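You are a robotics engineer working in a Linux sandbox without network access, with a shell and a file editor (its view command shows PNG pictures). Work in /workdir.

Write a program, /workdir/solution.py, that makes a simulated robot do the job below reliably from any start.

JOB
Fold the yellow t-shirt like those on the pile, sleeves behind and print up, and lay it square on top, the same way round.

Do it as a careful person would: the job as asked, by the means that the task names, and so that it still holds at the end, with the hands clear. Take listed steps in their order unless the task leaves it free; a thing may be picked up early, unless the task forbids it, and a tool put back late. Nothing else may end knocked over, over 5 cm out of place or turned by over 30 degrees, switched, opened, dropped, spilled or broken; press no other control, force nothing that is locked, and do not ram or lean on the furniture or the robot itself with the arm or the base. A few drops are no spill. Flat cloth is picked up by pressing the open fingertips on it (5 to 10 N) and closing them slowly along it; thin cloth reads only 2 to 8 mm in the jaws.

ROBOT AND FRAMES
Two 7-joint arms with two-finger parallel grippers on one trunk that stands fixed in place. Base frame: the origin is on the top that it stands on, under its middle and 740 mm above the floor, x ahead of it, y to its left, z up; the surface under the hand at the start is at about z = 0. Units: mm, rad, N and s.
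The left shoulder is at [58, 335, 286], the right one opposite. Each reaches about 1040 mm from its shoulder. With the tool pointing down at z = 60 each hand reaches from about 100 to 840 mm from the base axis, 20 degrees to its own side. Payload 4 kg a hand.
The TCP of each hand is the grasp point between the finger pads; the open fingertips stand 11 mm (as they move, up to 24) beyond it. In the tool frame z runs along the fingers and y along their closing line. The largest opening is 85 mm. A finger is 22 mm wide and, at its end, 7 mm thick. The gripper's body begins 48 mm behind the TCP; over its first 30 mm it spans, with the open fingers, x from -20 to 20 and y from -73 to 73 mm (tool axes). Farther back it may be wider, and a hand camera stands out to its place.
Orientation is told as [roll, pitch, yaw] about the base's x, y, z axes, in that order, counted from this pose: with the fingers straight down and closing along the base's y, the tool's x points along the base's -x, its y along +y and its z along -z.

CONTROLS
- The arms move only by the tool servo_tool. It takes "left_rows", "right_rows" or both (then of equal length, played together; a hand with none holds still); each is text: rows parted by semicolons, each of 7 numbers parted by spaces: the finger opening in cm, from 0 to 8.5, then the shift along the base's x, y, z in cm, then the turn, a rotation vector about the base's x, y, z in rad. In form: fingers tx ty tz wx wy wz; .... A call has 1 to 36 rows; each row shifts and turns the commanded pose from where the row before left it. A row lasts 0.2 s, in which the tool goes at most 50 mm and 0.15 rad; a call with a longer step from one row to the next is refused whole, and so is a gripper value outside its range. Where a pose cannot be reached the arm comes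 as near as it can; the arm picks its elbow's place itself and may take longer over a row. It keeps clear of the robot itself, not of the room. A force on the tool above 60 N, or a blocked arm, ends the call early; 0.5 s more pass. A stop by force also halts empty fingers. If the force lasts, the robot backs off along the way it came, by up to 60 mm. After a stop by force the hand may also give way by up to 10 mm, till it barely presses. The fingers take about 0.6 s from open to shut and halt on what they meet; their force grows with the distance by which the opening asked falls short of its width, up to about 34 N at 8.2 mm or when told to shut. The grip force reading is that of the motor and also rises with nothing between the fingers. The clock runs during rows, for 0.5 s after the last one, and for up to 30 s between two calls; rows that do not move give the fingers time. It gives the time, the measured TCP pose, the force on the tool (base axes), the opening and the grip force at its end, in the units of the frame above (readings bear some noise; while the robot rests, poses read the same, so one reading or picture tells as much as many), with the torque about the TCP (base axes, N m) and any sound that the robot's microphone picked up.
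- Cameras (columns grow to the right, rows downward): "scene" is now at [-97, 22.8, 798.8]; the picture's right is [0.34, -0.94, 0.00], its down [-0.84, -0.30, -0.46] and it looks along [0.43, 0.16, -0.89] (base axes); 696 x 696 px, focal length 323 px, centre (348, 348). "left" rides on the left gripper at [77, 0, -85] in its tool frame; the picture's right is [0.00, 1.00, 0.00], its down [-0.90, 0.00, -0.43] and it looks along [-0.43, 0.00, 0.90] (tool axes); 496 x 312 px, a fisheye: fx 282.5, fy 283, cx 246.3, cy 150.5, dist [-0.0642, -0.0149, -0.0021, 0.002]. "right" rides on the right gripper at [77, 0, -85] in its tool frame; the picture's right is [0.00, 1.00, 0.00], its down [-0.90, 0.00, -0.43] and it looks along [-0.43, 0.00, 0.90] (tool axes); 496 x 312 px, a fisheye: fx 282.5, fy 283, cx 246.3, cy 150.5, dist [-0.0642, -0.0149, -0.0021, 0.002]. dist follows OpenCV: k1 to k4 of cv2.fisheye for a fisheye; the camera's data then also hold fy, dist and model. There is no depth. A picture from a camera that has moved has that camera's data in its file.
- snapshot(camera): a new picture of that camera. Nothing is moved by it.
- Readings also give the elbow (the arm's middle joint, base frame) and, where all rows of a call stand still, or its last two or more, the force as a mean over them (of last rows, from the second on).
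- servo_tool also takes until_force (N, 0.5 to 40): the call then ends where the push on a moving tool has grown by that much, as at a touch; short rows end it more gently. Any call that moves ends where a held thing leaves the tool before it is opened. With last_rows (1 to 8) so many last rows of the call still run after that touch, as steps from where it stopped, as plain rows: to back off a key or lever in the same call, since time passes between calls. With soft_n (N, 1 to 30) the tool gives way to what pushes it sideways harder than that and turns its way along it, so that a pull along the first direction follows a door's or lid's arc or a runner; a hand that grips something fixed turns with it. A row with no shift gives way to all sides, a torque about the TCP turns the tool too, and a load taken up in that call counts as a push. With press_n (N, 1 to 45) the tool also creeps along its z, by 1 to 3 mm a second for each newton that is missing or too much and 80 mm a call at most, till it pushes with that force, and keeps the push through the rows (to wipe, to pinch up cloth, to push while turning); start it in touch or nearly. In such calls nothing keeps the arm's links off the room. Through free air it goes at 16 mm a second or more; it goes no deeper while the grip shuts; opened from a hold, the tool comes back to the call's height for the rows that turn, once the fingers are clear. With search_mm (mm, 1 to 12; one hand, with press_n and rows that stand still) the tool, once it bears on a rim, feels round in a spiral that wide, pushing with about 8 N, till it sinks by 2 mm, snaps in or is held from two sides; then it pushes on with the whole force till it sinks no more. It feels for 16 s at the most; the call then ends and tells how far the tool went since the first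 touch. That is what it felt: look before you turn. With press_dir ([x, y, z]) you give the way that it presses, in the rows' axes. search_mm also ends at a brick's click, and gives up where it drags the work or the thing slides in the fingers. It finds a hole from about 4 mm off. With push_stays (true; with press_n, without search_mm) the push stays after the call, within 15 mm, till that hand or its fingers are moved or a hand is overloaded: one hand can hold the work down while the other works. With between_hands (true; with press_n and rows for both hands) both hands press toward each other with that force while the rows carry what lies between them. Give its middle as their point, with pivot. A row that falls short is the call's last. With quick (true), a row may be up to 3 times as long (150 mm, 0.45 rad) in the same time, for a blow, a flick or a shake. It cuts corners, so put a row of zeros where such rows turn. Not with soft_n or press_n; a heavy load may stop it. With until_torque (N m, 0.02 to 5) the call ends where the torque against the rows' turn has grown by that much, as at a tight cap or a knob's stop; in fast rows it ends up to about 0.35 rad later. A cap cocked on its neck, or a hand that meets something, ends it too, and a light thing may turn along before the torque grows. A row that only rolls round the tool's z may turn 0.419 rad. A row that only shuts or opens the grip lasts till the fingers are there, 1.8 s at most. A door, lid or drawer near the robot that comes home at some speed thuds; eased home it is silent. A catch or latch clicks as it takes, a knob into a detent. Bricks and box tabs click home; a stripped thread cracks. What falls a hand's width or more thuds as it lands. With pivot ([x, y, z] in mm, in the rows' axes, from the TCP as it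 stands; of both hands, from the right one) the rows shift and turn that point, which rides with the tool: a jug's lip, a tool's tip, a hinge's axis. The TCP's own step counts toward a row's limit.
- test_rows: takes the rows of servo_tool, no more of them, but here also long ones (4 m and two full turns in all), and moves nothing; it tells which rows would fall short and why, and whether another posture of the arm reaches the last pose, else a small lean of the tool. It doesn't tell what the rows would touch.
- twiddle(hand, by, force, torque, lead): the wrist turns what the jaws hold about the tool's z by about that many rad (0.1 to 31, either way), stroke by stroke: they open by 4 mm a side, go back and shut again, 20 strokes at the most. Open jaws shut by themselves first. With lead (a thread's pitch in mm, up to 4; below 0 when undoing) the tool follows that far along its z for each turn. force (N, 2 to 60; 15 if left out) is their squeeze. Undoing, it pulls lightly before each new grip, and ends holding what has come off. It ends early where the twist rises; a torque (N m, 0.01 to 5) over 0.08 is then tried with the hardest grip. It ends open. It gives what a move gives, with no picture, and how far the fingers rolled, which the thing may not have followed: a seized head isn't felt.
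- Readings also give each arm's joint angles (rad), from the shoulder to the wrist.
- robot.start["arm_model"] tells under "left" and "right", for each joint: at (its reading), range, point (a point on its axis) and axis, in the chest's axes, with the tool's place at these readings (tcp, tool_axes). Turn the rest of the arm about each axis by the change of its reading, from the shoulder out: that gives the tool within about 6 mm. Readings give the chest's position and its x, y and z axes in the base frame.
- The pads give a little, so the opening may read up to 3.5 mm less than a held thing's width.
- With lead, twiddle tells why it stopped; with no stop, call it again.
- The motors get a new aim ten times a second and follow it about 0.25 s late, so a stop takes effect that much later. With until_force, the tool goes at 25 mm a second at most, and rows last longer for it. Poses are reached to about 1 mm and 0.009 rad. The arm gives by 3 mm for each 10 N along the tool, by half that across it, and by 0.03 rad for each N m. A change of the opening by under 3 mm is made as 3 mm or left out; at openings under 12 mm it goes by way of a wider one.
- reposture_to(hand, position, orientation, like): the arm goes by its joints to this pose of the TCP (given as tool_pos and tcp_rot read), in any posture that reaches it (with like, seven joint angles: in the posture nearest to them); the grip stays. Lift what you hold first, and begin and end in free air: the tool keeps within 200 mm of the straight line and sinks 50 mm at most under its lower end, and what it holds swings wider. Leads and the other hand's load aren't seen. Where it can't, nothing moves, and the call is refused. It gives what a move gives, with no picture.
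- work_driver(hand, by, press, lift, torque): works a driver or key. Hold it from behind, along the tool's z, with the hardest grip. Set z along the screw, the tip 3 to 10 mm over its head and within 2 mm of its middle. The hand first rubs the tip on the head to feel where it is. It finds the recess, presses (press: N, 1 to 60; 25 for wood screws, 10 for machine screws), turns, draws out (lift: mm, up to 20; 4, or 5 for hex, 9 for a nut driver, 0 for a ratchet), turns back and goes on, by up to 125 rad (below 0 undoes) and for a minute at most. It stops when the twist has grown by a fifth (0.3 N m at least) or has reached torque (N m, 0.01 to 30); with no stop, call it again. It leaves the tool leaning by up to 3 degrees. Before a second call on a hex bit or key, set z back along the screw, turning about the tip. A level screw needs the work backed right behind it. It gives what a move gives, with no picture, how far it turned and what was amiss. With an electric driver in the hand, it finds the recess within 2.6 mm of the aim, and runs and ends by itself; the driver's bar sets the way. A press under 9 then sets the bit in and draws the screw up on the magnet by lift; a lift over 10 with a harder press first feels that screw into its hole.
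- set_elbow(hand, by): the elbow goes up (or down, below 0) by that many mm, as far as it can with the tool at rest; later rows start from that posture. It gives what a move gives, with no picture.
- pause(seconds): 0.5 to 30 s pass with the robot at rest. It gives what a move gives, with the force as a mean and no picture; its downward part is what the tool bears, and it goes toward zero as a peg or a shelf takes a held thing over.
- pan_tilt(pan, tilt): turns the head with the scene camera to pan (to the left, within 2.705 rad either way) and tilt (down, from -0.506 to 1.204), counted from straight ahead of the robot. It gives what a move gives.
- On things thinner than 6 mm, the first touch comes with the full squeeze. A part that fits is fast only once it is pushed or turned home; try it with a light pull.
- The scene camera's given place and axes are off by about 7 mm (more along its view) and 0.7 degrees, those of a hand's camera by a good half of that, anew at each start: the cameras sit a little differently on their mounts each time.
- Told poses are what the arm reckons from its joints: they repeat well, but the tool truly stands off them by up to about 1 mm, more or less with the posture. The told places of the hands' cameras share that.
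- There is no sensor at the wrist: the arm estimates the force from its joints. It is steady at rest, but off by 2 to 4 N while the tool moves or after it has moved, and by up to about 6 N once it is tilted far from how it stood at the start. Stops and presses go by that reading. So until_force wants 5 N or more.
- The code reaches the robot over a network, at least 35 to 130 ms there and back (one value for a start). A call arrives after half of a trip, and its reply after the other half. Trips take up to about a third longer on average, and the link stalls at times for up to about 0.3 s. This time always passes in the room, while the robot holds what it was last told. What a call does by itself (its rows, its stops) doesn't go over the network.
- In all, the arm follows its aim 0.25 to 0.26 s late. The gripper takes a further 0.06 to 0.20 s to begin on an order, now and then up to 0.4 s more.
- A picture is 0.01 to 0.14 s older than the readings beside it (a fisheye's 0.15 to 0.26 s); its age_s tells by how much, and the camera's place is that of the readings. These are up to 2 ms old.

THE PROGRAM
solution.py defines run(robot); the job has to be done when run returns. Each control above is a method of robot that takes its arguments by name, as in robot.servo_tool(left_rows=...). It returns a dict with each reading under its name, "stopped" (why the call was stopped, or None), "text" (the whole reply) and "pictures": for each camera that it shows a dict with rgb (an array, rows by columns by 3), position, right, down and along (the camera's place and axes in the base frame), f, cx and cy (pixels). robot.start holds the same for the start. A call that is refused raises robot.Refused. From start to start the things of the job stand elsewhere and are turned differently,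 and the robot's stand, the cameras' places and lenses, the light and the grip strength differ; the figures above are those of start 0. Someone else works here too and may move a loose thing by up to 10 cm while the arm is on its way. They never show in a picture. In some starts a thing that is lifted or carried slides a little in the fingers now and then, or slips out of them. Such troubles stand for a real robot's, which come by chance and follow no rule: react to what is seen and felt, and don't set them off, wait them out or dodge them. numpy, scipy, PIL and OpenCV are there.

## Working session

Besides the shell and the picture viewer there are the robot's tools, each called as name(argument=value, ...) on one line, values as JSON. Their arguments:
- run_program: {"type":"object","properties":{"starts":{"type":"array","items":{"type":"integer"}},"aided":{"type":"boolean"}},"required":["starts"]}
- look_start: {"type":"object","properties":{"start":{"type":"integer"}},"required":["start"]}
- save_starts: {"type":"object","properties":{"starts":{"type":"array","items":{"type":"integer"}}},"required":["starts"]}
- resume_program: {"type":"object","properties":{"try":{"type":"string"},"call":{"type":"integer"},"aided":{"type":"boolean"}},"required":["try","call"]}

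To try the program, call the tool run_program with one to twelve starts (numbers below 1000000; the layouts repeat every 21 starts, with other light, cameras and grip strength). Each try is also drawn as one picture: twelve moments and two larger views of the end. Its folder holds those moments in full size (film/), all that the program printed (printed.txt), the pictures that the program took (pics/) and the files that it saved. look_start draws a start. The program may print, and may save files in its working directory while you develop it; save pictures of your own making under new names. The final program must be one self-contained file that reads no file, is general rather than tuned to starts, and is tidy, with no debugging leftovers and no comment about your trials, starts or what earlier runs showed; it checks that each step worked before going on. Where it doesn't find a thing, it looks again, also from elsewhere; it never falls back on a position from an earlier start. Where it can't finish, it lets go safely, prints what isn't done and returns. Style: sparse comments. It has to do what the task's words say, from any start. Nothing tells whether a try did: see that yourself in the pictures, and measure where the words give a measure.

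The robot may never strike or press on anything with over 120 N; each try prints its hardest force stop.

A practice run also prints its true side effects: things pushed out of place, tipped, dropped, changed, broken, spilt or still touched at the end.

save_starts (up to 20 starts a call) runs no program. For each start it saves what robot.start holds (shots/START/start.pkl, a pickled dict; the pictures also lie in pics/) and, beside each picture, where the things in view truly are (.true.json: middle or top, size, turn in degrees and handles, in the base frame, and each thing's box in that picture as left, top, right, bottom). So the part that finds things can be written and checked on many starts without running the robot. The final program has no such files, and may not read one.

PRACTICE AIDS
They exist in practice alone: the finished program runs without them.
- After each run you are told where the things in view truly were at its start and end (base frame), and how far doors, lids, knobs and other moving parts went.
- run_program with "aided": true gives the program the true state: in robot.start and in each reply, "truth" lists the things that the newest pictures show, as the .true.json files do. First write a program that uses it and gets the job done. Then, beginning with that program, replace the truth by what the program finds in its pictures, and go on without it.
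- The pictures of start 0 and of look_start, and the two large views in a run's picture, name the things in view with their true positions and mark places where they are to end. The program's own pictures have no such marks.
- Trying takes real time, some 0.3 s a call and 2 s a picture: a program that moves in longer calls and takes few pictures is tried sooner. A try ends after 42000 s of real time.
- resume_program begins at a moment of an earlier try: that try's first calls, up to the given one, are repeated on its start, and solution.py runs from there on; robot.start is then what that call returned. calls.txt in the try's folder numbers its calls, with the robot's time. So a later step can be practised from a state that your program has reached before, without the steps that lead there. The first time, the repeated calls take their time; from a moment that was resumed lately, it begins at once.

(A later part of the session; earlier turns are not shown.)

```bash
cd /workdir && cat src/d_cloth.py && cat src/e_job.py
```

```text
# ---------------------------------------------------------------- the shirt

class Cloth:
    """The loose shirt as seen from above."""

    def __init__(self, view, mask):
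        self.view, self.mask = view, mask
        self.gap = view.distance(mask)
        self.points = view.xy[mask][::5].astype(float)
        self.centre = self.points.mean(0)
        self.area = mask.sum() * view.step ** 2
        self.print_area = (view.blue() & mask).sum() * view.step ** 2
        contour = max(cv2.findContours(mask.astype(np.uint8), cv2.RETR_EXTERNAL, cv2.CHAIN_APPROX_NONE)[0], key=len)
        contour = contour[::1 if cv2.contourArea(contour, True) > 0 else -1, 0] * view.step + view.low
        contour = ndimage.gaussian_filter1d(contour, 2, axis=0, mode="wrap")
        self.rim = along_line(np.vstack([contour, contour[:1]]), 3)
        ahead, behind = np.roll(self.rim, -9, 0) - self.rim, self.rim - np.roll(self.rim, 9, 0)
        self.bend = wrap(heading(ahead) - heading(behind))
        self.out = -perp(unit(unit(ahead) + unit(behind)))
        peaks = self.bend == ndimage.maximum_filter1d(self.bend, 17, mode="wrap")
        self.corners = np.flatnonzero(peaks & (self.bend > 0.5))

    def stretch(self, first, last):
        """The outline from one index to another, anticlockwise."""
        return self.rim[(first + np.arange((last - first) % len(self.rim) + 1)) % len(self.rim)]

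    def slimness(self, corner):
        """Near 1 for a narrow tip that sticks far out."""
        return 1 - 2 * (norm(self.points - self.rim[corner]) < 70).sum() * 5 * self.view.step ** 2 / (np.pi * 70 ** 2)

    def reach(self, frame, u=None, v=None, side=1, width=8.0):
        """How far the cloth goes to one side along the line with this u, or with this v."""
        uv = frame.local(self.points)
        across, along = (uv[:, 0] - u, uv[:, 1]) if v is None else (uv[:, 1] - v, uv[:, 0])
        along = side * along[np.abs(across) < width]
        if len(along) < 10:
            raise Setback("the shirt is not where it should be")
        return side * np.partition(along, -3)[-3]

    def fit(self, frame, marks):
        """The frame moved so that these (u, v) lie on the outline, and how far off each of them is."""
        middle = marks.mean(0)

        def moved(x):
            turned = Frame((0, 0), frame.angle + x[2] / 200)
            return Frame(frame(*middle) + x[:2] - turned(*middle), turned.angle)

        def misses(x):
            return self.view.read(self.gap, moved(x).world(marks)).astype(float)

        x = np.zeros(3)
        for scale in (15, 4):
            x = optimize.least_squares(misses, x, lambda at: optimize.approx_fprime(at, misses, 0.7),
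                                       loss="cauchy", f_scale=scale).x
        return moved(x), misses(x)

    def hem(self):
        """The frame at the middle of the hem and the hem's width, if both its corners show."""
        found = []
        for first, last in itertools.permutations(self.corners, 2):
            a, b = self.rim[first], self.rim[last]
            width, inward = norm(b - a), perp(unit(b - a))
            if not 265 < width < 335 or np.abs(dot(self.stretch(first, last) - a, inward)).max() > 18:
                continue
            sides = [self.rim[(corner + step * 45) % len(self.rim)] - self.rim[corner]
                     for corner, step in ((first, -1), (last, 1))]
            square = min(dot(side, inward) / 135 for side in sides)
            if square > 0.85:
                found.append((square - abs(width - 305) / 200, Frame((a + b) / 2, heading(inward)), width))
        return max(found, key=lambda hem: hem[0])[1:] if found else None

    def flat_frame(self, hem):
        """The shirt's frame if it lies spread out, else None."""
        frame, misses = self.fit(hem, outline_marks(HALF_WIDTH, HALF_WIDTH))
        uv = frame.local(self.points)
        sleeves = [self.reach(frame, v=300, side=side, width=35) * side for side in (-1, 1)]
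        stray = np.abs(uv[uv[:, 1] < 225, 0]).max() - HALF_WIDTH
        return frame if np.abs(misses).max() < 17 and stray < 17 and min(sleeves) > 165 else None


def outline_marks(minus, plus):
    """Points of the hem, sides, shoulders and collar that show while the shirt spans u from -minus to plus."""
    top = along_line(HALF_OUTLINE[5:], 12)
    marks = []
    for side, span in ((-1, minus), (1, plus)):
        half = [(u, 0) for u in np.arange(10, span - 15, 20)] + [(u, v) for u, v in top if u < span - 25]
        if span == HALF_WIDTH:
            half += [(HALF_WIDTH + v / 52, v) for v in np.arange(25, 230, 20)]
        marks.append(np.array(half) * (side, 1))
    return np.vstack(marks)


# ---------------------------------------------------------------- choosing where to lay the shirt

FOLD_LINE = 91.0
CORNER_U = 70.0


class Layout:
    """Quick estimates of how well the hands can work at places, for many places at once."""

    def __init__(self, room):
        self.room = room
        cells = room.map.xy[1::3, 1::3]
        near = room.beyond_edge(cells).max(-1) < 180
        leans = LEANS[(np.round(LEANS / 0.125) % 2 == 0).all(1)]
        self.tables = {}
        for hand, z in itertools.product(HANDS, (10, 440)):
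            poses = np.zeros((near.sum(), len(leans), 7), np.float32)
            poses[..., :2], poses[..., 2], poses[..., 4:6] = cells[near][:, None], z, leans
            poses[..., 3] = azimuth(hand, poses)
            balls = arm_balls(hand, poses).astype(np.float32)
            balls[..., CAMERA, :] = balls[..., 5:6, :]
            table = np.full(near.shape, 60.0)
            cost = room.pose_cost(hand, poses, balls) + (4 if z < 100 else 1) * norm(leans) ** 2
            table[near] = np.minimum(cost.min(1), 60)
            self.tables[hand, z < 100] = cv2.resize(table, room.map.quality.shape[::-1])
        places = grid(*(np.arange(low, high, 20) for low, high in zip(room.low, room.high)))
        places = places[room.lookup(np.minimum(self.tables["left", True], self.tables["right", True]), places) < 8]
        places = places[room.beyond_edge(places).max(-1) < 0]
        angles = heading(room.normals[0]) + np.arange(24) * np.pi / 12
        self.spots = Frame(np.repeat(places, len(angles), 0), np.tile(angles, len(places)))

    def hand_cost(self, hand, xy, low=True):
        return self.room.lookup(self.tables[hand, low], xy)

    def pinch_cost(self, *places):
        return sum(self.room.lookup(self.room.pinch_cost, xy) for xy in places)

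    def cloth_cost(self, frames, outline):
        outline = np.asarray(outline, float)
        rim = along_line(np.vstack([outline, outline[:1]]), 45)
        inner = (rim[::3] + outline.mean(0)) / 2
        return sum(self.room.lookup(self.room.cloth_cost, frames(u, v)) for u, v in np.vstack([rim, inner]))

    def pair_cost(self, left, right, low=True):
        a, b = SHOULDER["left"][:2], SHOULDER["right"][:2]
        gap = np.minimum(gap_to_segment(left, b, right), gap_to_segment(right, a, left))
        crossed = ((dot(perp(left - a), b - a) * dot(perp(left - a), right - a) < 0)
                   & (dot(perp(right - b), a - b) * dot(perp(right - b), left - b) < 0))
        return (self.hand_cost("left", left, low) + self.hand_cost("right", right, low)
                + over(135 - np.where(crossed, -30, gap), 28))

    def either_way(self, first, second):
        """Costs of two runs of places with the left hand on the first, and with it on the second."""
        return np.array([sum(map(self.pair_cost, a, b)) for a, b in ((first, second), (second, first))])

    def folding_cost(self, f):
        """Of folding a shirt that lies face down in this frame, and of taking it to the pile."""
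        cost = 0.0
        for s in (-1, 1):
            cost = cost + self.pinch_cost(f(s * 145, 25), f(s * 195, 295))
            cost = cost + self.either_way([f(s * 135, 25), f(s * 40, 25)], [f(s * 190, 295), f(-s * 10, 295)]).min(0)
        ends = [[f(s * CORNER_U, 20), f(s * CORNER_U, 390)] for s in (-1, 1)]
        cost = cost + self.either_way(*ends).min(0) + self.pinch_cost(ends[0][1], ends[1][1])
        there = self.either_way(*[[self.room.pile(s * CORNER_U, v) for v in (-100, 100)] for s in (1, -1)])
        here = self.either_way(ends[0][1:], ends[1][1:])
        return cost + np.minimum(*(2 * a + b for a, b in zip(here, there - there.min())))

    def lay_cost(self, sides, half, length):
        """Of drawing the cloth out at each spot, with the hands on these sides of it."""
        f, cost = self.spots, 0.0
        for v, low in ((-20, True), (length + 45, False)):
            places = {hand: f(side * half, v) for hand, side in sides.items()}
            cost = cost + (self.pair_cost(places["left"], places["right"], low) if len(sides) == 2
                           else sum(self.hand_cost(hand, xy, low) for hand, xy in places.items()))
        return cost

    def best_spots(self, cost, count):
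        cost = cost.copy()
        for _ in range(count):
            best = cost.argmin()
            yield cost[best], self.spots[best]
            cost[(norm(self.spots.origin - self.spots.origin[best]) < 50)
                 & (np.abs(wrap(self.spots.angle - self.spots.angle[best])) < 0.3)] = np.inf


# ---------------------------------------------------------------- the job

class Job:
    def __init__(self, robot):
        self.arms = Arms(robot)
        self.scenes = [self.arms.picture("scene", robot.start)]
        self.scene_shift = np.zeros(3)
        self.room = Room(self.scenes)
        self.arms.settle_in(self.room)
        self.layout = None
        self.random = np.random.default_rng(0)
        self.tosses = 0

    # ------------------------------------------------------------ looking

    def scene(self):
        picture = self.arms.picture("scene")
        return dict(picture, position=picture["position"] + self.scene_shift)

    def viewpoints(self, points, lacking, need, height, taken):
        """Hand poses that show the most of these points, best first."""
        options = []
        aim = points.mean(0)
        for hand in HANDS:
            x, y, turn, lean = grid(np.arange(-280, 281, 70), np.arange(-280, 281, 70),
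                                    np.arange(-1.2, 1.3, 0.6), np.arange(-0.25, 1, 0.25)).T
            tips = aim + np.c_[x, y]
            out = azimuth(hand, tips)
            poses = np.c_[lifted(tips, height - 115), out + turn, way(out) * lean[:, None], np.full(len(x), 85)]
            balls = arm_balls(hand, poses)
            cost = self.room.pose_cost(hand, poses, balls) + clash_cost(
                balls, arm_balls(OTHER[hand], self.arms.home[OTHER[hand]]), BALL_RADII)
            poses, cost = poses[cost < 3], cost[cost < 3]
            axes, mount = np.stack(tool_axes(poses), 1)[:, None], self.arms.mount[hand]
            camera = dict(mount, **{name: mount[name] @ axes for name in ("right", "down", "along")},
                          position=poses[:, None, :3] + mount["position"] @ axes)
            spots = lifted(points, 10)
            shown = sharpness(camera, spots) * in_sight(camera, *project(camera, spots))
            gain = ((shown > need * 1.1) + 0.4 * np.minimum(shown / need, 1.6)) @ lacking / lacking.sum()
            score = gain - 0.04 * cost - 0.05 * np.abs(poses[:, 3] - azimuth(hand, poses))
            for earlier_hand, earlier in taken:
                score -= 0.25 / len(taken) * (np.minimum(np.abs(poses[:, 3] - earlier[3]), 1)
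                                              if earlier_hand == hand else 1.2)
                score -= (earlier_hand == hand) * (norm(poses[:, :2] - earlier[:2]) < 50)
            options += [(score[i], hand, poses[i]) for i in np.argsort(-score)[:3]]
        return [option[1:] for option in sorted(options, key=lambda option: -option[0])]

    def survey(self, wanted, z, height, most=5):
        """A top view in which the hands' cameras show the places that wanted(view) asks for."""
        view = TopView(self.room.low, self.room.high, z, 1.25)
        view.behind_pile = np.zeros(view.quality.shape, bool)

        def add(camera, weight):
            fresh = view.add(camera, weight)
            if self.room.pile is not None:
                foot, eye = self.room.pile_outline(9), camera["position"]
                top = eye[:2] + (foot - eye[:2]) * (eye[2] - z) / (eye[2] - self.room.pile_top)
                shadow = view.polygon(cv2.convexHull(np.float32([*foot, *top]))[:, 0])
                view.behind_pile[fresh] = shadow[fresh]

        self.arms.go_home()
        add(self.scene(), 0.2)
        need, taken = 200 / height, []
        while len(taken) < most:
            points = wanted(view)
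            points = points[::1 + len(points) // 250]
            points = points[view.read(view.quality, points) < need * 0.9]
            if len(points) < 3:
                break
            for hand, goal in self.viewpoints(points, np.ones(len(points)), need, height, taken):
                if taken and taken[-1][0] != hand:
                    self.arms.go_home()
                if not self.arms.move({hand: goal}):
                    break
            else:
                break
            taken.append((hand, goal))
            add(self.arms.picture(hand), 1)
        self.arms.go_home()
        return view

    def table_points(self, view):
        points = view.xy[::32, ::32].reshape(-1, 2)
        return points[self.room.beyond_edge(points).max(-1) < 0]

    def shirt_mask(self, view):
        cloth = (view.yellow() | view.blue()) & ~view.behind_pile
        cloth = cv2.morphologyEx(cloth.astype(np.uint8), cv2.MORPH_OPEN, disc(4 / view.step))
        parts = pieces(cloth & (self.room.beyond_edge(view.xy).max(-1) < 60), 5000 / view.step ** 2)
        return ndimage.binary_fill_holes(parts[0]) if parts else None

    def see_shirt(self, height, z=4.0):
        def wanted(view):
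            mask = self.shirt_mask(view)
            if mask is None:
                return self.table_points(view)
            near = view.grown(mask, 20) & ~view.behind_pile
            return view.xy[::14, ::14][near[::14, ::14]]

        view = self.survey(wanted, z, height)
        mask = self.shirt_mask(view)
        if mask is None:
            raise Setback("the shirt is not in sight")
        return Cloth(view, mask)

    def see_pile(self):
        """Finds the pile, or finds it anew in case it was moved."""
        known = self.room.pile

        def packs(view):
            return [pack for pack in find_packs(view) if pack[0] > 0.35
                    and (known is None or norm(pack[1].origin - known.origin) < 160)]

        def wanted(view):
            frame = next((pack[1] for pack in packs(view)), known)
            if frame is None:
                yellow = view.grown(view.yellow(), 40)[::16, ::16]
                return np.vstack([view.xy[::16, ::16][yellow], self.table_points(view)[::3]])
            return frame.world(grid(np.arange(-105, 106, 30), np.arange(-90, 161, 25)))

        view = self.survey(wanted, 2 * PACK_HEIGHT, 370, 3 if known else 6)
        found = packs(view)
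        if found:
            self.room.note_pile(found[0][1], 2 * PACK_HEIGHT)
        return view if found else None

    def take_bearings(self):
        """Finds the pile, and charts the room again with the scene camera set right by the hands' cameras."""
        close = self.see_pile() or self.see_pile()
        if close is None:
            raise Stuck("no pile of folded shirts is in sight")
        self.scenes.append(self.scene())
        far = TopView(self.room.low, self.room.high, close.z, close.step)
        for picture in self.scenes:
            far.add(picture)
        weight = ((close.quality > 0.2) & (far.quality > 0))[::2, ::2].astype(np.float32)
        near_yellow, far_yellow = (view.yellow()[::2, ::2].astype(np.float32) * 2 - 1 for view in (close, far))
        fits = cv2.matchTemplate(far_yellow * (far.quality > 0)[::2, ::2], (near_yellow * weight)[16:-16, 16:-16], cv2.TM_CCORR)
        self.scene_shift[:2] = (16 - np.array(cv2.minMaxLoc(fits)[3])) * 2 * close.step
        room = Room([dict(picture, position=picture["position"] + self.scene_shift) for picture in self.scenes])
        room.note_pile(self.room.pile, self.room.pile_top)
        self.room, self.layout = room, Layout(room)
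        self.arms.settle_in(room)

    # ------------------------------------------------------------ handling

    def act(self, errands):
        self.arms.go_home()
        paths, errand = choose_plan(self.arms, errands)
        if paths is None:
            raise Setback("the hands cannot get at the shirt")
        carry_out(self.arms, paths)
        return errand

    def lay_options(self, grips, length, future, sides=None):
        """Ways to lift the cloth by these grips and draw it out, as (cost, grips by hand, sides, spot)."""
        options = []
        half = norm(grips[0].at - grips[-1].at) / 2
        for hands in itertools.permutations(HANDS, len(grips)):
            held = dict(zip(hands, grips))
            pick = (self.layout.pair_cost(held["left"].at, held["right"].at) if len(grips) == 2
                    else self.layout.hand_cost(hands[0], grips[0].at))
            for signs in [sides] if sides else [(1, -1), (-1, 1)][:len(grips)]:
                placed = dict(zip(hands, signs))
                cost = pick + future + self.layout.lay_cost(placed, half, length)
                options += [(c, held, placed, spot) for c, spot in self.layout.best_spots(cost, 4)]
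        return sorted(options, key=lambda option: option[0])[:8]

    def lay(self, cloth, options, length):
        def errands():
            for cost, held, sides, spot in options:
                bar = np.mean([grip.at for grip in held.values()], 0)
                yield cost, haul_errand(held, sides, (bar + cloth.centre) / 2, spot, length)
        self.act(errands())

    def both_ways(self, a, b):
        """Cost for places that are to be pinched next, with either hand at either of them."""
        ways = self.layout.either_way([a], [b])
        return self.layout.pinch_cost(a, b) + ways.min(0) + 0.6 * np.minimum(ways.max(0), 15)

    def toss(self, cloth):
        """Opens the shirt up further by one or two of its corners."""
        self.tosses += 1
        layout, f, rim = self.layout, self.layout.spots, cloth.rim
        grips = {i: Grip(rim[i], cloth.out[i], 26) for i in cloth.corners}
        merit = {i: cloth.slimness(i) - 0.03 * layout.pinch_cost(grip.at)
                 - 0.02 * min(layout.hand_cost(hand, grip.at) for hand in HANDS)
                 + self.random.normal() * 0.03 * max(self.tosses - 3, 0) for i, grip in grips.items()}
        pairs = [(norm(rim[a] - rim[b]) / 250 + merit[a] + merit[b], a, b)
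                 for a, b in itertools.combinations(grips, 2) if 330 < norm(rim[a] - rim[b])]
        if pairs:
            _, a, b = max(pairs)
            half, length = norm(rim[a] - rim[b]) / 2, 340
            future = (layout.cloth_cost(f, [(half, -25), (160, 340), (-160, 340), (-half, -25)])
                      + self.both_ways(f(-135, 300), f(135, 300)))
            chosen = [grips[a], grips[b]]
        else:
            best, length = max(grips, key=lambda i: merit[i] + norm(rim[i] - cloth.centre) / 300), 450
            future = (layout.cloth_cost(f, [(35, -30), (110, 300), (70, 470), (-70, 470), (-110, 300), (-35, -30)])
                      + layout.pinch_cost(f(0, 0), f(0, 430))
                      + sum(layout.either_way([f(0, 0)], [f(u, 420)]).min(0) for u in (-50, 50)))
            chosen = [grips[best]]
        self.lay(cloth, self.lay_options(chosen, length, future), length)

    def lay_by_hem(self, cloth, hem, width):
        """Lays the shirt flat and face down for folding, or else so that the hands can change sides."""
        layout, f, length = self.layout, self.layout.spots, LENGTH - 28
        grips = [Grip(hem(u, cloth.reach(hem, u=u, side=-1)), -hem.v, skew=0.3)
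                 for u in np.array([1, -1]) * (width / 2 - 16)]
        lying = layout.cloth_cost(f, OUTLINE - (0, 28))
        future = lying + layout.folding_cost(Frame(f(0, -28), f.angle))
        sides = (-1, 1) if cloth.print_area > 500 else (1, -1)
        options = self.lay_options(grips, length, future, sides)
        half = norm(grips[0].at - grips[1].at) / 2
        ideal = min((future + layout.lay_cost(dict(zip(HANDS, signs)), half, length)).min()
                    for signs in ((1, -1), (-1, 1)))
        if options[0][0] > 1.3 * ideal + 14:
            options = self.lay_options(grips, length, lying + 2 * self.both_ways(f(-half, 0), f(half, 0)))
        self.lay(cloth, options, length)

    def spread(self, cloth):
        """The shirt's frame if it is ready for folding; else takes a step toward that."""
        hem = cloth.hem()
        if hem is None:
            return self.toss(cloth)
        frame = cloth.flat_frame(hem[0])
        if frame is not None and cloth.print_area < 500:
            f = self.layout.spots
            best = (self.layout.cloth_cost(f, OUTLINE) + self.layout.folding_cost(f)).min()
            if self.layout.folding_cost(frame) < 1.5 * best + 25:
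                return frame
        return self.lay_by_hem(cloth, *hem)

    def fold_over(self, moves, z):
        """Takes each (grip, end) over with one hand."""
        errands = []
        for hands in itertools.permutations(HANDS):
            errand = {hand: (grip, fold_route(grip, end, z)) for hand, (grip, end) in zip(hands, moves)}
            errands.append((self.layout.pair_cost(errand["left"][0].at, errand["right"][0].at), errand))
        self.act(sorted(errands, key=lambda errand: errand[0]))

    def fold(self, cloth, frame):
        """Folds the sides and then the lower half onto the back; returns the packet and its frame."""
        spans = {-1: HALF_WIDTH, 1: HALF_WIDTH}
        for side in (-1, 1):
            moves = []
            for v in (cloth.reach(frame, u=side * 135, side=-1) + 20, 305):
                grip = Grip(frame(cloth.reach(frame, v=v, side=side), v), frame.u * side, skew=0.3)
                moves.append((grip, frame(2 * side * FOLD_LINE - frame.local(grip.at)[0], v)))
            self.fold_over(moves, 10)
            spans[side] = PACK_HALF_WIDTH
            cloth = self.see_shirt(500)
            frame, _ = cloth.fit(frame, outline_marks(spans[-1], spans[1]))
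        moves = []
        for side in (-1, 1):
            u = cloth.reach(frame, v=25, side=side) - side * 17
            grip = Grip(frame(u, cloth.reach(frame, u=u, side=-1)), -frame.v, skew=0.3)
            moves.append((grip, frame(u, 412 - 28)))
        self.fold_over(moves, 22)
        return self.see_shirt(400, 12), frame

    def stack(self, packet, frame):
        """Takes the packet by its shoulders, turns it over and lays it on the pile."""
        pile, floor = self.room.pile, self.room.pile_top
        edges = [np.median([packet.reach(frame, v=v, side=side) for v in (240, 280, 320, 360)]) for side in (1, -1)]
        middle, half = np.mean(edges), (edges[0] - edges[1]) / 2 - 18
        grips = [Grip(frame(u, packet.reach(frame, u=u)), frame.v, 34, skew=0.3) for u in (middle + half, middle - half)]
        fold = np.median([packet.reach(frame, u=middle + u, side=-1) for u in (-50, 0, 50)])
        length = np.mean([frame.local(grip.at)[1] for grip in grips]) - fold
        target = Frame(pile(0, PACK_FOLD + length), pile.angle + np.pi)
        errands = []
        for hands in itertools.permutations(HANDS):
            held, sides = dict(zip(hands, grips)), dict(zip(hands, (1, -1)))
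            cost = (self.layout.pair_cost(held["left"].at, held["right"].at)
                    + self.layout.pair_cost(*(target(sides[hand] * half, 0) for hand in HANDS)))
            errands.append((cost, haul_errand(held, sides, frame(middle, fold + 40), target, length, floor, 15)))
        self.act(sorted(errands, key=lambda errand: errand[0]))

    def do(self):
        self.take_bearings()
        trouble = "the shirt would not lie flat"
        for round_ in range(ROUNDS):
            try:
                if round_:
                    self.see_pile()
                cloth = self.see_shirt(400)
                frame = self.spread(cloth)
                if frame is not None:
                    packet, frame = self.fold(cloth, frame)
                    self.see_pile()
                    self.stack(packet, frame)
                    return
            except Setback as setback:
                trouble = str(setback)
                self.arms.let_go()
        raise Stuck(trouble)


ROUNDS = 8


def run(robot):
    job = None
    try:
        job = Job(robot)
        job.do()
    except (Stuck, robot.Refused) as reason:
        if job is not None:
            job.arms.let_go()
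        print(f"The shirt is not folded and on the pile: {reason}")
```

```bash
cd /workdir && cat dev/x_ik.py && cat dev/spy.py && cat dev/sim.py && cat dev/sum.py dev/show.py dev/simall.sh; ls runs/013_start15
```

```text
def run(robot):
    robot=Spy(robot); job=Job(robot); A=job.arms; rec=[]; h='right'; B=SHOULDER[h][:2]; v=variant()%4
    def note(tag): rec.append((tag,dict((k,x) for k,x in A.reading.items() if k not in('pictures','truth','arm_model'))))
    def P(r,az,z,dy=0,lean=(0,0)): return pose(B+r*way(az),z,az+dy,85,lean)
    def go(tag,p,n,quick=False):
        a=A.pose(h)
        for q in np.linspace(a,p,n+1)[1:]: A.follow({h:q[None]},quick=quick); note(tag)
    def still(tag,n=3):
        for i in range(n): A.play({h:[[8.5,0,0,0,0,0,0]]*4}); note(tag)
    def elbow(by):
        A.reading=robot.set_elbow(hand=h,by=by); note(f'set{by}'); log('set',by,A.reading['time'],A.reading['text'][:150].replace('\n','/'))
    try:
        note('start'); go('init',P(480,.2,200),6); still('still'); elbow(200)
        if v==0:
            go('yaw+',P(480,.2,200,2.4),8); still('still'); go('yaw-',P(480,.2,200,-2.4),16); go('yaw0',P(480,.2,200),8)
            for a in np.arange(.2,1.01,.2): go('az',P(480,a,200),1)
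            for a in np.arange(.8,-.61,-.2): go('az',P(480,a,200),1)
        if v==1:
            go('lean',P(480,.2,200,0,(0,.6)),5); still('still'); go('lean',P(480,.2,200,0,(0,-.6)),10); go('lean',P(480,.2,200),5)
            elbow(-40); still('still'); go('out',P(620,.2,100),5); go('in',P(320,.2,100),8); go('out',P(480,.2,200),5); elbow(200)
        if v==2:
            go('in',P(310,.2,250),4)
            for a in np.arange(.2,1.21,.2): go('az',P(310,a,250),1)
            go('out',P(500,1.0,200),5); elbow(200); go('in',P(400,1.0,250),2)
            for a in np.arange(.8,-.61,-.2): go('az',P(400,a,250),1)
            go('out',P(560,-.6,150),4)
            A.reading=robot.reposture_to(hand=h,position=A.reading[h+'_tool_pos'],orientation=A.reading[h+'_tcp_rot'],like=[.6,.6,0,1.3,0,1.3,0]); note('repos'); log(A.reading['time'],A.reading['text'][:200])
        if v==3:
            for k in range(2):
                go('quick',P(500,1.0,100,1.8),1,True); go('slow',P(450,.3,440,1),1); go('slow',P(600,.8,100,-1),1); go('quick',P(400,-.6,220),1,True)
            still('still'); elbow(200)
            go('body',P(420,1.25,285),8); go('body',P(560,1.35,285),4); go('back',P(400,.2,220),8)
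    except Exception: log(traceback.format_exc())
    pickle.dump((rec,robot.start['arm_model']),open('ik.pkl','wb'))


# ======== dev only
import os, re, time, pickle, traceback
LOG=open('log.txt','w',buffering=1); T0=time.time(); S={'n':0,'truth':None,'k':0,'t':0}
np.set_printoptions(precision=1,suppress=True,linewidth=200)
def log(*a): print(*a,file=LOG)
def variant(): return int(re.search(r'start(\d+)',os.getcwd()).group(1))//21
class Spy:
    def __init__(s,r): s.r=r; s.start=r.start; s.Refused=r.Refused; s.arms=None; s.note(r.start)
    def note(s,o):
        for t in o.get('truth') or []:
            if 'souvenir' in t['name']: S['truth']=t
            elif 'folded' in t['name'] and t['centre'][2]>20: S['pile']=t
    def __getattr__(s,n):
        def f(**k):
            o=getattr(s.r,n)(**k); S['n']+=1; s.note(o)
            if n=='test_rows':
                if 'fall short' in o['text']: log(f"  [{S['n']}] test:",re.sub(r'row \d+(, \d+)+','rows',o['text'])[:300].replace('\n',' / '))
            elif n=='servo_tool':
                S['t']=o['time']; d=''
                if s.arms:
                    s.arms.reading=o
                    for h in HANDS:
                        if h+'_rows' in k:
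                            p=s.arms.pose(h); e=norm(arm_balls(h,p)[ELBOW]-o[h+'_elbow'])
                            d+=f" {h[0]}:{p[:3].round().astype(int)} y{p[3]-azimuth(h,p):.1f} q7 {o[h+'_joint angles'][6]:.1f} l{p[4:6]} el{e:.0f} w{o[h+'_width']} F{norm(np.array(o[h+'_wrist_force'])):.0f}"
                rows=max(v.count(';')+1 for a,v in k.items() if a.endswith('_rows'))
                log(f"  [{S['n']}] t={o['time']} ({time.time()-T0:.0f}) {rows}{'q' if k.get('quick') else 'p' if k.get('press_n') else ''}"+d,('STOPPED '+str(o['stopped'])) if o['stopped'] else '')
            return o
        return f
def wrap_(owner,name,before=None,after=None):
    f=getattr(owner,name) if not isinstance(owner,dict) else owner[name]
    def g(*a,**k):
        if before: before(*a,**k)
        t=time.process_time()
        try: r=f(*a,**k)
        except (Setback,Stuck) as e:
            if not getattr(e,'told',0): log('!!',name,type(e).__name__,e); e.told=1
            raise
        S['cpu']=time.process_time()-t
        if after: after(r,*a,**k)
        return r
    if isinstance(owner,dict): owner[name]=g
    else: setattr(owner,name,g)
def keep(view,name,centre,mask=None):
    S['k']+=1; c=view.pixel(centre).astype(int); R=280
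    lo=np.maximum(c-R,0); sl=np.s_[lo[1]:lo[1]+2*R,lo[0]:lo[0]+2*R]
    S['last']=f"{S['k']:02d}_{name}"
    S['rec']=dict(rgb=view.rgb[sl],quality=view.quality[sl].astype('f2'),mask=None if mask is None else mask[sl],low=view.low+lo*view.step,step=view.step,z=view.z,truth=S['truth'],pile=S.get('pile'),call=S['n'],marks=[])
    save()
def save(): pickle.dump(S['rec'],open(S['last']+'.pkl','wb'))
def saw_shirt(c,job,*a):
    keep(c.view,'shirt',c.centre,c.mask); t=S['truth']
    log(f"SHIRT {S['last']} call {S['n']} t={S['t']} centre {c.centre} area {c.area/1000:.0f} print {c.print_area:.0f}",*( [np.array(t[k]).astype(int).tolist() for k in('own_corners','neck')]+[t['top_z']] if t else []))
def saw_pile(v,job):
    if v is None: return log('PILE not found')
    p=job.room.pile; t=S.get('pile'); m=find_packs(v)[0]
    if job.layout is None: keep(v,'pile',p.origin)
    log(f"PILE {p(0,36)} {np.degrees(p.angle):.1f} match {m[0]:.2f} r {m[2]:.1f}",*([ 'off',p.local(np.array(t['centre'][:2])),round(np.degrees(wrap(np.radians(t['yaw']+90)-p.angle)),1)] if t else []))
def planned(r,arms,*a,**k):
    if r[0] is None: return log('PLAN none')
    log(f"PLAN call {S['n']} cpu {S['cpu']:.1f}",*[f"{h[0]} {g.at} -> {rt[-5][:2]} maxlean {norm(r[0][h][:,4:6]).max():.2f} pinchlean {r[0][h][r[0][h][:,STAGE]==PINCH][0,4:6]}" for h,(g,rt) in r[1].items()],'costs',np.array(S.pop('costs',[])))
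    if 'rec' in S: S['rec']['marks']+=[(h,g.at,g.out,rt[-5][:2]) for h,(g,rt) in r[1].items()]; save()
G=globals()
wrap_(Job,'see_shirt',after=saw_shirt); wrap_(Job,'see_pile',after=saw_pile); wrap_(G,'choose_plan',after=planned)
wrap_(G,'choose_plan',before=lambda *a,**k:S.update(costs=[]))
wrap_(Arms,'joined',after=lambda r,*a:S.setdefault('costs',[]).append(r[0]))
wrap_(Job,'take_bearings',after=lambda r,j:log('ROOM',j.room.edges,j.room.open*1,'shift',j.scene_shift,'home',*[h[:2] for h in j.arms.home.values()],f"cpu {S['cpu']:.1f}"))
wrap_(Job,'lay',before=lambda j,c,o,l:log('LAY',*[f"{x[0]:.1f}:{x[3].origin.round()}@{np.degrees(wrap(x[3].angle)):.0f}" for x in o[:3]]))
for n_ in('toss','lay_by_hem','fold','fold_over','stack','spread'): wrap_(Job,n_,before=lambda *a,n_=n_,**k:n_=='spread' or log('==',n_,'call',S['n']))
wrap_(Cloth,'fit',after=lambda r,*a:log('  fit',r[0].origin,f"{np.degrees(r[0].angle):.1f} miss {r[1].min():.0f}..{r[1].max():.0f}"))
_init=Arms.__init__
def _i(s,r): _init(s,r); r.arms=s
Arms.__init__=_i
def last_look(job):
    p=job.room.pile
    v=job.survey(lambda v:p.world(grid(np.arange(-120,121,30),np.arange(-100,171,30))),58,350,2); keep(v,'end',p(0,36))
    S['rec']['frame']=(p.origin,p.angle); save(); log('END',S['truth'])
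wrap_(Job,'stack',after=lambda r,j,*a:last_look(j))
_run=run
def run(robot):
    try: _run(Spy(robot))
    except Exception as e: log(traceback.format_exc()); print('CRASH',repr(e)[:200])
    log('DONE t',S['t'],'real',round(time.time()-T0))
# offline mock: python3 dev/sim.py START [faceup]
import sys,os,pickle,json,copy,runpy,numpy as np,cv2
from scipy.spatial.transform import Rotation as Rot
n=int(sys.argv[1]); os.makedirs(f'/tmp/m_start{n}',exist_ok=True); os.chdir(f'/tmp/m_start{n}'); os.system('rm -f *.pkl')
M=runpy.run_path('/workdir/solution.py'); globals().update({k:v for k,v in M.items() if not k.startswith('__') and k!='n'})
PILES={8:(70,-565,-100),19:(242,-519,-90)}
def fill(poly):
    poly=np.array(poly,float); g=grid(np.arange(-300,300,2.),np.arange(-60,520,2.)); m=np.zeros((600,640),'u1'); cv2.fillPoly(m,[(poly+(320,70)).astype('i4')],1)
    return g[m[(g[:,1]+70).astype(int),(g[:,0]+320).astype(int)]>0]
class Mock:
    class Refused(Exception): pass
    def __init__(s,n):
        s.start=pickle.load(open(f'/workdir/shots/{n%21}/start.pkl','rb')); T=json.load(open(f'/workdir/shots/{n%21}/pics/000_scene.true.json'))['things']
        s.s={k:copy.deepcopy(v) for k,v in s.start.items() if k not in('pictures','arm_model')}; s.s['text']=''
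        s.a=Arms(s); s.room=Room([s.a.picture('scene',s.start)]); s.a.reading=s.s
        P=[t for t in T if 'folded' in t['name']]; x,y,yaw=PILES[n%21] if n%21 in PILES else (*max(P,key=lambda t:t['centre'][2])['centre'][:2],max(P,key=lambda t:t['centre'][2])['yaw'])
        f=Frame((x,y),np.radians(yaw+90)); s.pile=Frame(f(0,-36),f.angle)
        t=[t for t in T if 'souvenir' in t['name']][0]; c=np.array(t['centre'][:2]); s.pts=fill(np.array(t['corners'])[:,:2]-c+(0,200))+c-(0,200); s.state='heap'; s.up=n>=21; s.printat=None; s.held={}; s.ymax=0
    def paint(s):
        v=TopView((-600,-1100),(1100,1100),0,2); im=np.full(v.rgb.shape,(130,128,128),'u1')
        for k in range(4):
            if k%2 and not s.room.open[k]: im[s.room.beyond_edge(v.xy)[...,k]>0]=(90,102,90)
        b=s.room.beyond_edge(v.xy).max(-1); im[b<22]=(160,100,55); im[b<0]=(70,95,72)
        def eye(im,c):
            for r,col in((46,(70,60,170)),(34,(230,230,230)),(20,(90,160,210)),(8,(40,40,40))): cv2.circle(im,tuple(v.pixel(c).round().astype(int)),r//2,col,-1)
        m=np.zeros(im.shape[:2],'u1'); p=v.pixel(s.pts).round().astype(int); m[p[:,1],p[:,0]]=1; m=cv2.morphologyEx(m,cv2.MORPH_CLOSE,np.ones((3,3)))>0
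        top=np.zeros_like(im); top[v.polygon(s.pile.world([(-92,-74),(92,-74),(92,128),(50,146),(0,130),(-50,146),(-92,128)]))]=(215,160,60); eye(top,s.pile.origin)
        L=top if s.state=='done' else im; L[m]=(215,160,60)
        if s.printat is not None: eye(L,s.printat)
        return v,im,top
    def snapshot(s,camera):
        if camera=='scene': c=dict(s.start['pictures']['scene'])
        else:
            p=s.a.pose(camera); ax=np.array(tool_axes(p)); m=s.a.mount[camera]; c=dict(m,position=p[:3]+m['position']@ax,**{k:m[k]@ax for k in('right','down','along')})
        H,W=c['rgb'].shape[:2]; X,Y=np.meshgrid((np.arange(W)-c['cx'])/c['f'],(np.arange(H)-c['cy'])/c.get('fy',c['f'])); r=np.hypot(X,Y)+1e-9
        if camera=='scene': a=np.arctan(r)
        else: t=np.linspace(0,1.4,200); a=np.interp(r,t*(1+sum(k*t**(2*i+2) for i,k in enumerate(c['dist']))),t)
        d=(np.sin(a)*X/r)[...,None]*c['right']+(np.sin(a)*Y/r)[...,None]*c['down']+np.cos(a)[...,None]*c['along']
        v,im,top=s.paint(); out=None
        for z,L in((3,im),(42,top)):
            px=v.pixel(np.array(c['position'][:2])+d[...,:2]*((z-c['position'][2])/np.minimum(d[...,2],-1e-3))[...,None]).astype('f4'); o=cv2.remap(L,px[...,0],px[...,1],cv2.INTER_NEAREST)
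            out=o if out is None else np.where(o.any(-1,keepdims=True),o,out)
        c['rgb']=cv2.GaussianBlur(out,(0,0),.7); return dict(s.s,pictures={camera:c})
    def test_rows(s,**k):
        for h in HANDS:
            if h+'_rows' in k:
                R=np.array([[float(x) for x in r.split()] for r in k[h+'_rows'].split(';')]); assert len(R)<=36
                if norm(R[:,1:4]).sum()>400 or norm(R[:,4:]).sum()>12.5: log('  test too long'); raise s.Refused()
        return dict(text='every row is in reach')
    def let(s):
        a={h:p for h,p in s.held.items()}; b={h:s.a.pose(h)[:2] for h in a}; A=np.array(list(a.values())); B=np.array(list(b.values())); t=unit(s.travel); s.held={}
        f=Frame(B.mean(0),heading(-t))
        if len(A)==2: f=Frame(B.mean(0),heading(perp(B[0]-B[1])*np.sign(dot(perp(B[0]-B[1]),-t))))
        if s.zmax<200:
            d=unit((A-B).mean(0)); mid=(A+B).mean((0))/2; k=(s.pts-mid)@d; s.pts=s.pts-2*np.maximum(k,0)[:,None]*d; s.state='folded'
        elif len(A)==1: s.pts=f.world(fill([(20,-26),(35,80),(100,280),(40,380),(25,430),(-25,430),(-90,300),(-25,-26)])); s.state='strip'; s.printat=None
        else:
            c=s.pts.mean(0); v=perp(A[0]-A[1]); g=Frame(A.mean(0),heading(v*np.sign(dot(v,c-A.mean(0))))); flip=np.sign(g.local(A[0])[0])!=np.sign(f.local(B[0])[0])
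            if s.state=='strip': s.pts=f.world(fill([(230,-20),(230,40),(158,60),(155,320),(-155,320),(-158,60),(-230,40),(-230,-20)])); s.state='sleeves'; s.printat=f(0,60) if s.up else None
            elif s.state in('sleeves','flat'): s.up^=bool(flip); s.pts=f.world(fill(OUTLINE)-(0,28)); s.state='flat'; s.printat=f(0,267) if s.up else None
            else: s.pts=f.world(g.local(s.pts)*(-1 if flip else 1,1)); s.state='done' if flip else 'folded'; s.printat=f(0,100) if flip else None
    def servo_tool(s,**k):
        rows={h:[[float(x) for x in r.split()] for r in k[h+'_rows'].split(';')] for h in HANDS if h+'_rows' in k}; N={len(r) for r in rows.values()}; assert len(N)==1 and max(N)<=36
        for i in range(max(N)):
            if s.held and any(rows[h][i][0]>0 for h in s.held if h in rows): s.let()
            for h in rows:
                r=rows[h][i]; q=3 if k.get('quick') else 1
                assert 0<=r[0]<=8.5 and norm(r[1:4])<=5*q and norm(r[4:])<=.15*q,r
                p0=s.a.pose(h); s.s[h+'_tool_pos']=list(np.array(s.s[h+'_tool_pos'])+np.array(r[1:4])*10)
                s.s[h+'_tcp_rot']=list((Rot.from_rotvec(r[4:])*Rot.from_euler('xyz',s.s[h+'_tcp_rot'])).as_euler('xyz'))
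                p=s.a.pose(h); s.s[h+'_joint angles'][6]=(p[3]-azimuth(h,p))*(1 if h=='right' else -1); bl=arm_balls(h,p); s.s[h+'_elbow']=bl[ELBOW]
                w=s.room.intrusion(bl); j=joint_cost(h,p,bl); cl=clash_cost(bl,s.a.balls(OTHER[h]),BALL_RADII)
                if w>15 or j>9 or cl>9: log(f'  ROWWARN {h} wall {w:.0f} joint {j:.0f} clash {cl:.0f}',p)
                if r[0]==0 and h not in s.held and norm(s.pts-p[:2]).min()<10 and p[2]<70: s.held[h]=p[:2]; s.zmax=0
                if h in s.held: s.zmax=max(s.zmax,p[2]); s.travel=p[:2]-p0[:2]
                s.s[h+'_width']=4. if h in s.held else r[0]*10
        s.s['time']=round(s.s['time']+.2*max(N)+.5,2); return copy.deepcopy(s.s)
M['run'](Mock(n))
import sys,re,glob
for d in sorted(glob.glob(f'/workdir/runs/{sys.argv[1]}_start*'),key=lambda d:int(d.split('start')[1])):
    o=[]
    for l in open(d+'/log.txt'):
        if l.startswith('=='): o.append({'toss':'T','lay_by_hem':'H','fold':'|','fold_over':'F','stack':'S'}.get(l.split()[1],l.split()[1]))
        elif l.startswith('SHIRT'): o.append('#'+l.split()[1][:2])
        elif l.startswith('PLAN call'):
            o.append(('1' if l.count('->')==1 else '')+'(%.0f) '%min(float(x) for x in l.split('costs')[1].strip(' []\n').split() or [0]))
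        elif l.startswith('!!'): o.append('<'+' '.join(l.split()[3:])[:34]+'>')
        elif l.startswith(('Traceback','PILE not')): o.append('<'+l.strip()[:20]+'>')
        elif 'STOPPED' in l: o.append('{'+l.split()[0]+re.sub(r'stopped in row \d+ ','',l.split('STOPPED')[1].strip())[:70]+'}')
        elif l.startswith('DONE'): o.append(' '+l.strip()[5:])
    print(d.split('start')[1],''.join(o)[:int(sys.argv[2]) if len(sys.argv)>2 else 600])
# show.py scale cols files... -> v/a.png (x up, y left); truth: red=hem corners, cyan=sleeve tips, white=neck; grips green(left)/magenta(right)
import sys,pickle,cv2,numpy as np
sc=float(sys.argv[1]);cols=int(sys.argv[2]);ims=[]
for f in sys.argv[3:]:
    r=pickle.load(open(f,'rb'));im=np.zeros((560,560,3),'u1');a=r['rgb'][:,:,::-1];im[:a.shape[0],:a.shape[1]]=a
    px=lambda p:tuple(int(v) for v in np.round((np.array(p[:2])-r['low'])/r['step']))
    t=r['truth']
    if t and 'end' not in f:
        for k,p in enumerate(t['own_corners']+[t['neck']]): cv2.circle(im,px(p),5,[(0,0,255),(0,0,255),(255,255,0),(255,255,0),(255,255,255)][k],2)
    for h,at,out,end in r['marks']: cv2.line(im,px(at),px(at+out*38),(0,255,0) if h=='left' else (255,0,255),3)
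    if 'frame' in r:
        o,an=r['frame'];v=np.array([np.cos(an),np.sin(an)]);u=np.array([-v[1],v[0]])
        cv2.polylines(im,[np.array([px(o+u*a+v*b) for a,b in((-92,-74),(92,-74),(92,146),(-92,146))])],True,(255,255,255),1)
    im=np.ascontiguousarray(im.transpose(1,0,2)[::-1,::-1])
    if sc<0: im=np.ascontiguousarray(im[130:430,130:430])
    im=cv2.resize(im,None,fx=abs(sc),fy=abs(sc),interpolation=cv2.INTER_AREA if abs(sc)<1 else cv2.INTER_CUBIC)
    cv2.putText(im,f.split('start')[1][:-4].replace('_shirt',''),(3,14),0,.5,(255,255,255),1);ims.append(im)
while len(ims)%cols: ims.append(ims[0]*0)
cv2.imwrite('/workdir/v/a.png',np.vstack([np.hstack(ims[i:i+cols]) for i in range(0,len(ims),cols)]))
#!/bin/bash
cd /workdir; export OMP_NUM_THREADS=1 OPENBLAS_NUM_THREADS=1
echo "$@" | tr ' ' '\n' | xargs -P2 -n1 python3 dev/sim.py
for n in "$@"; do python3 - $n <<'PY'
import sys,re
n=sys.argv[1];o=[]
for l in open(f'/tmp/m_start{n}/log.txt'):
    if l.startswith('=='): o.append({'toss':'T','lay_by_hem':'H','fold':'|','fold_over':'F','stack':'S'}[l.split()[1]])
    elif l.startswith('LAY'): o.append('('+l.split(':')[0][4:]+'@'+l.split('@')[1].split()[0]+')')
    elif l.startswith('PLAN call'): o.append('%.0f '%min(float(x) for x in l.split('costs')[1].strip(' []\n').split()))
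    elif l.startswith(('!!','PLAN none','Traceback','PILE not')): o.append('<'+l.strip()[:40]+'>')
    elif 'ROWWARN' in l and (not o or o[-1][0]!='W'): o.append('W['+' '.join(l.split()[1:8])+']')
    elif l.startswith('DONE'): o.append(l.strip()[5:])
print(n,''.join(o)[:330])
PY
done
calls.txt
film
film.png
ik.pkl
log.txt
pics
printed.txt
solution.py
```

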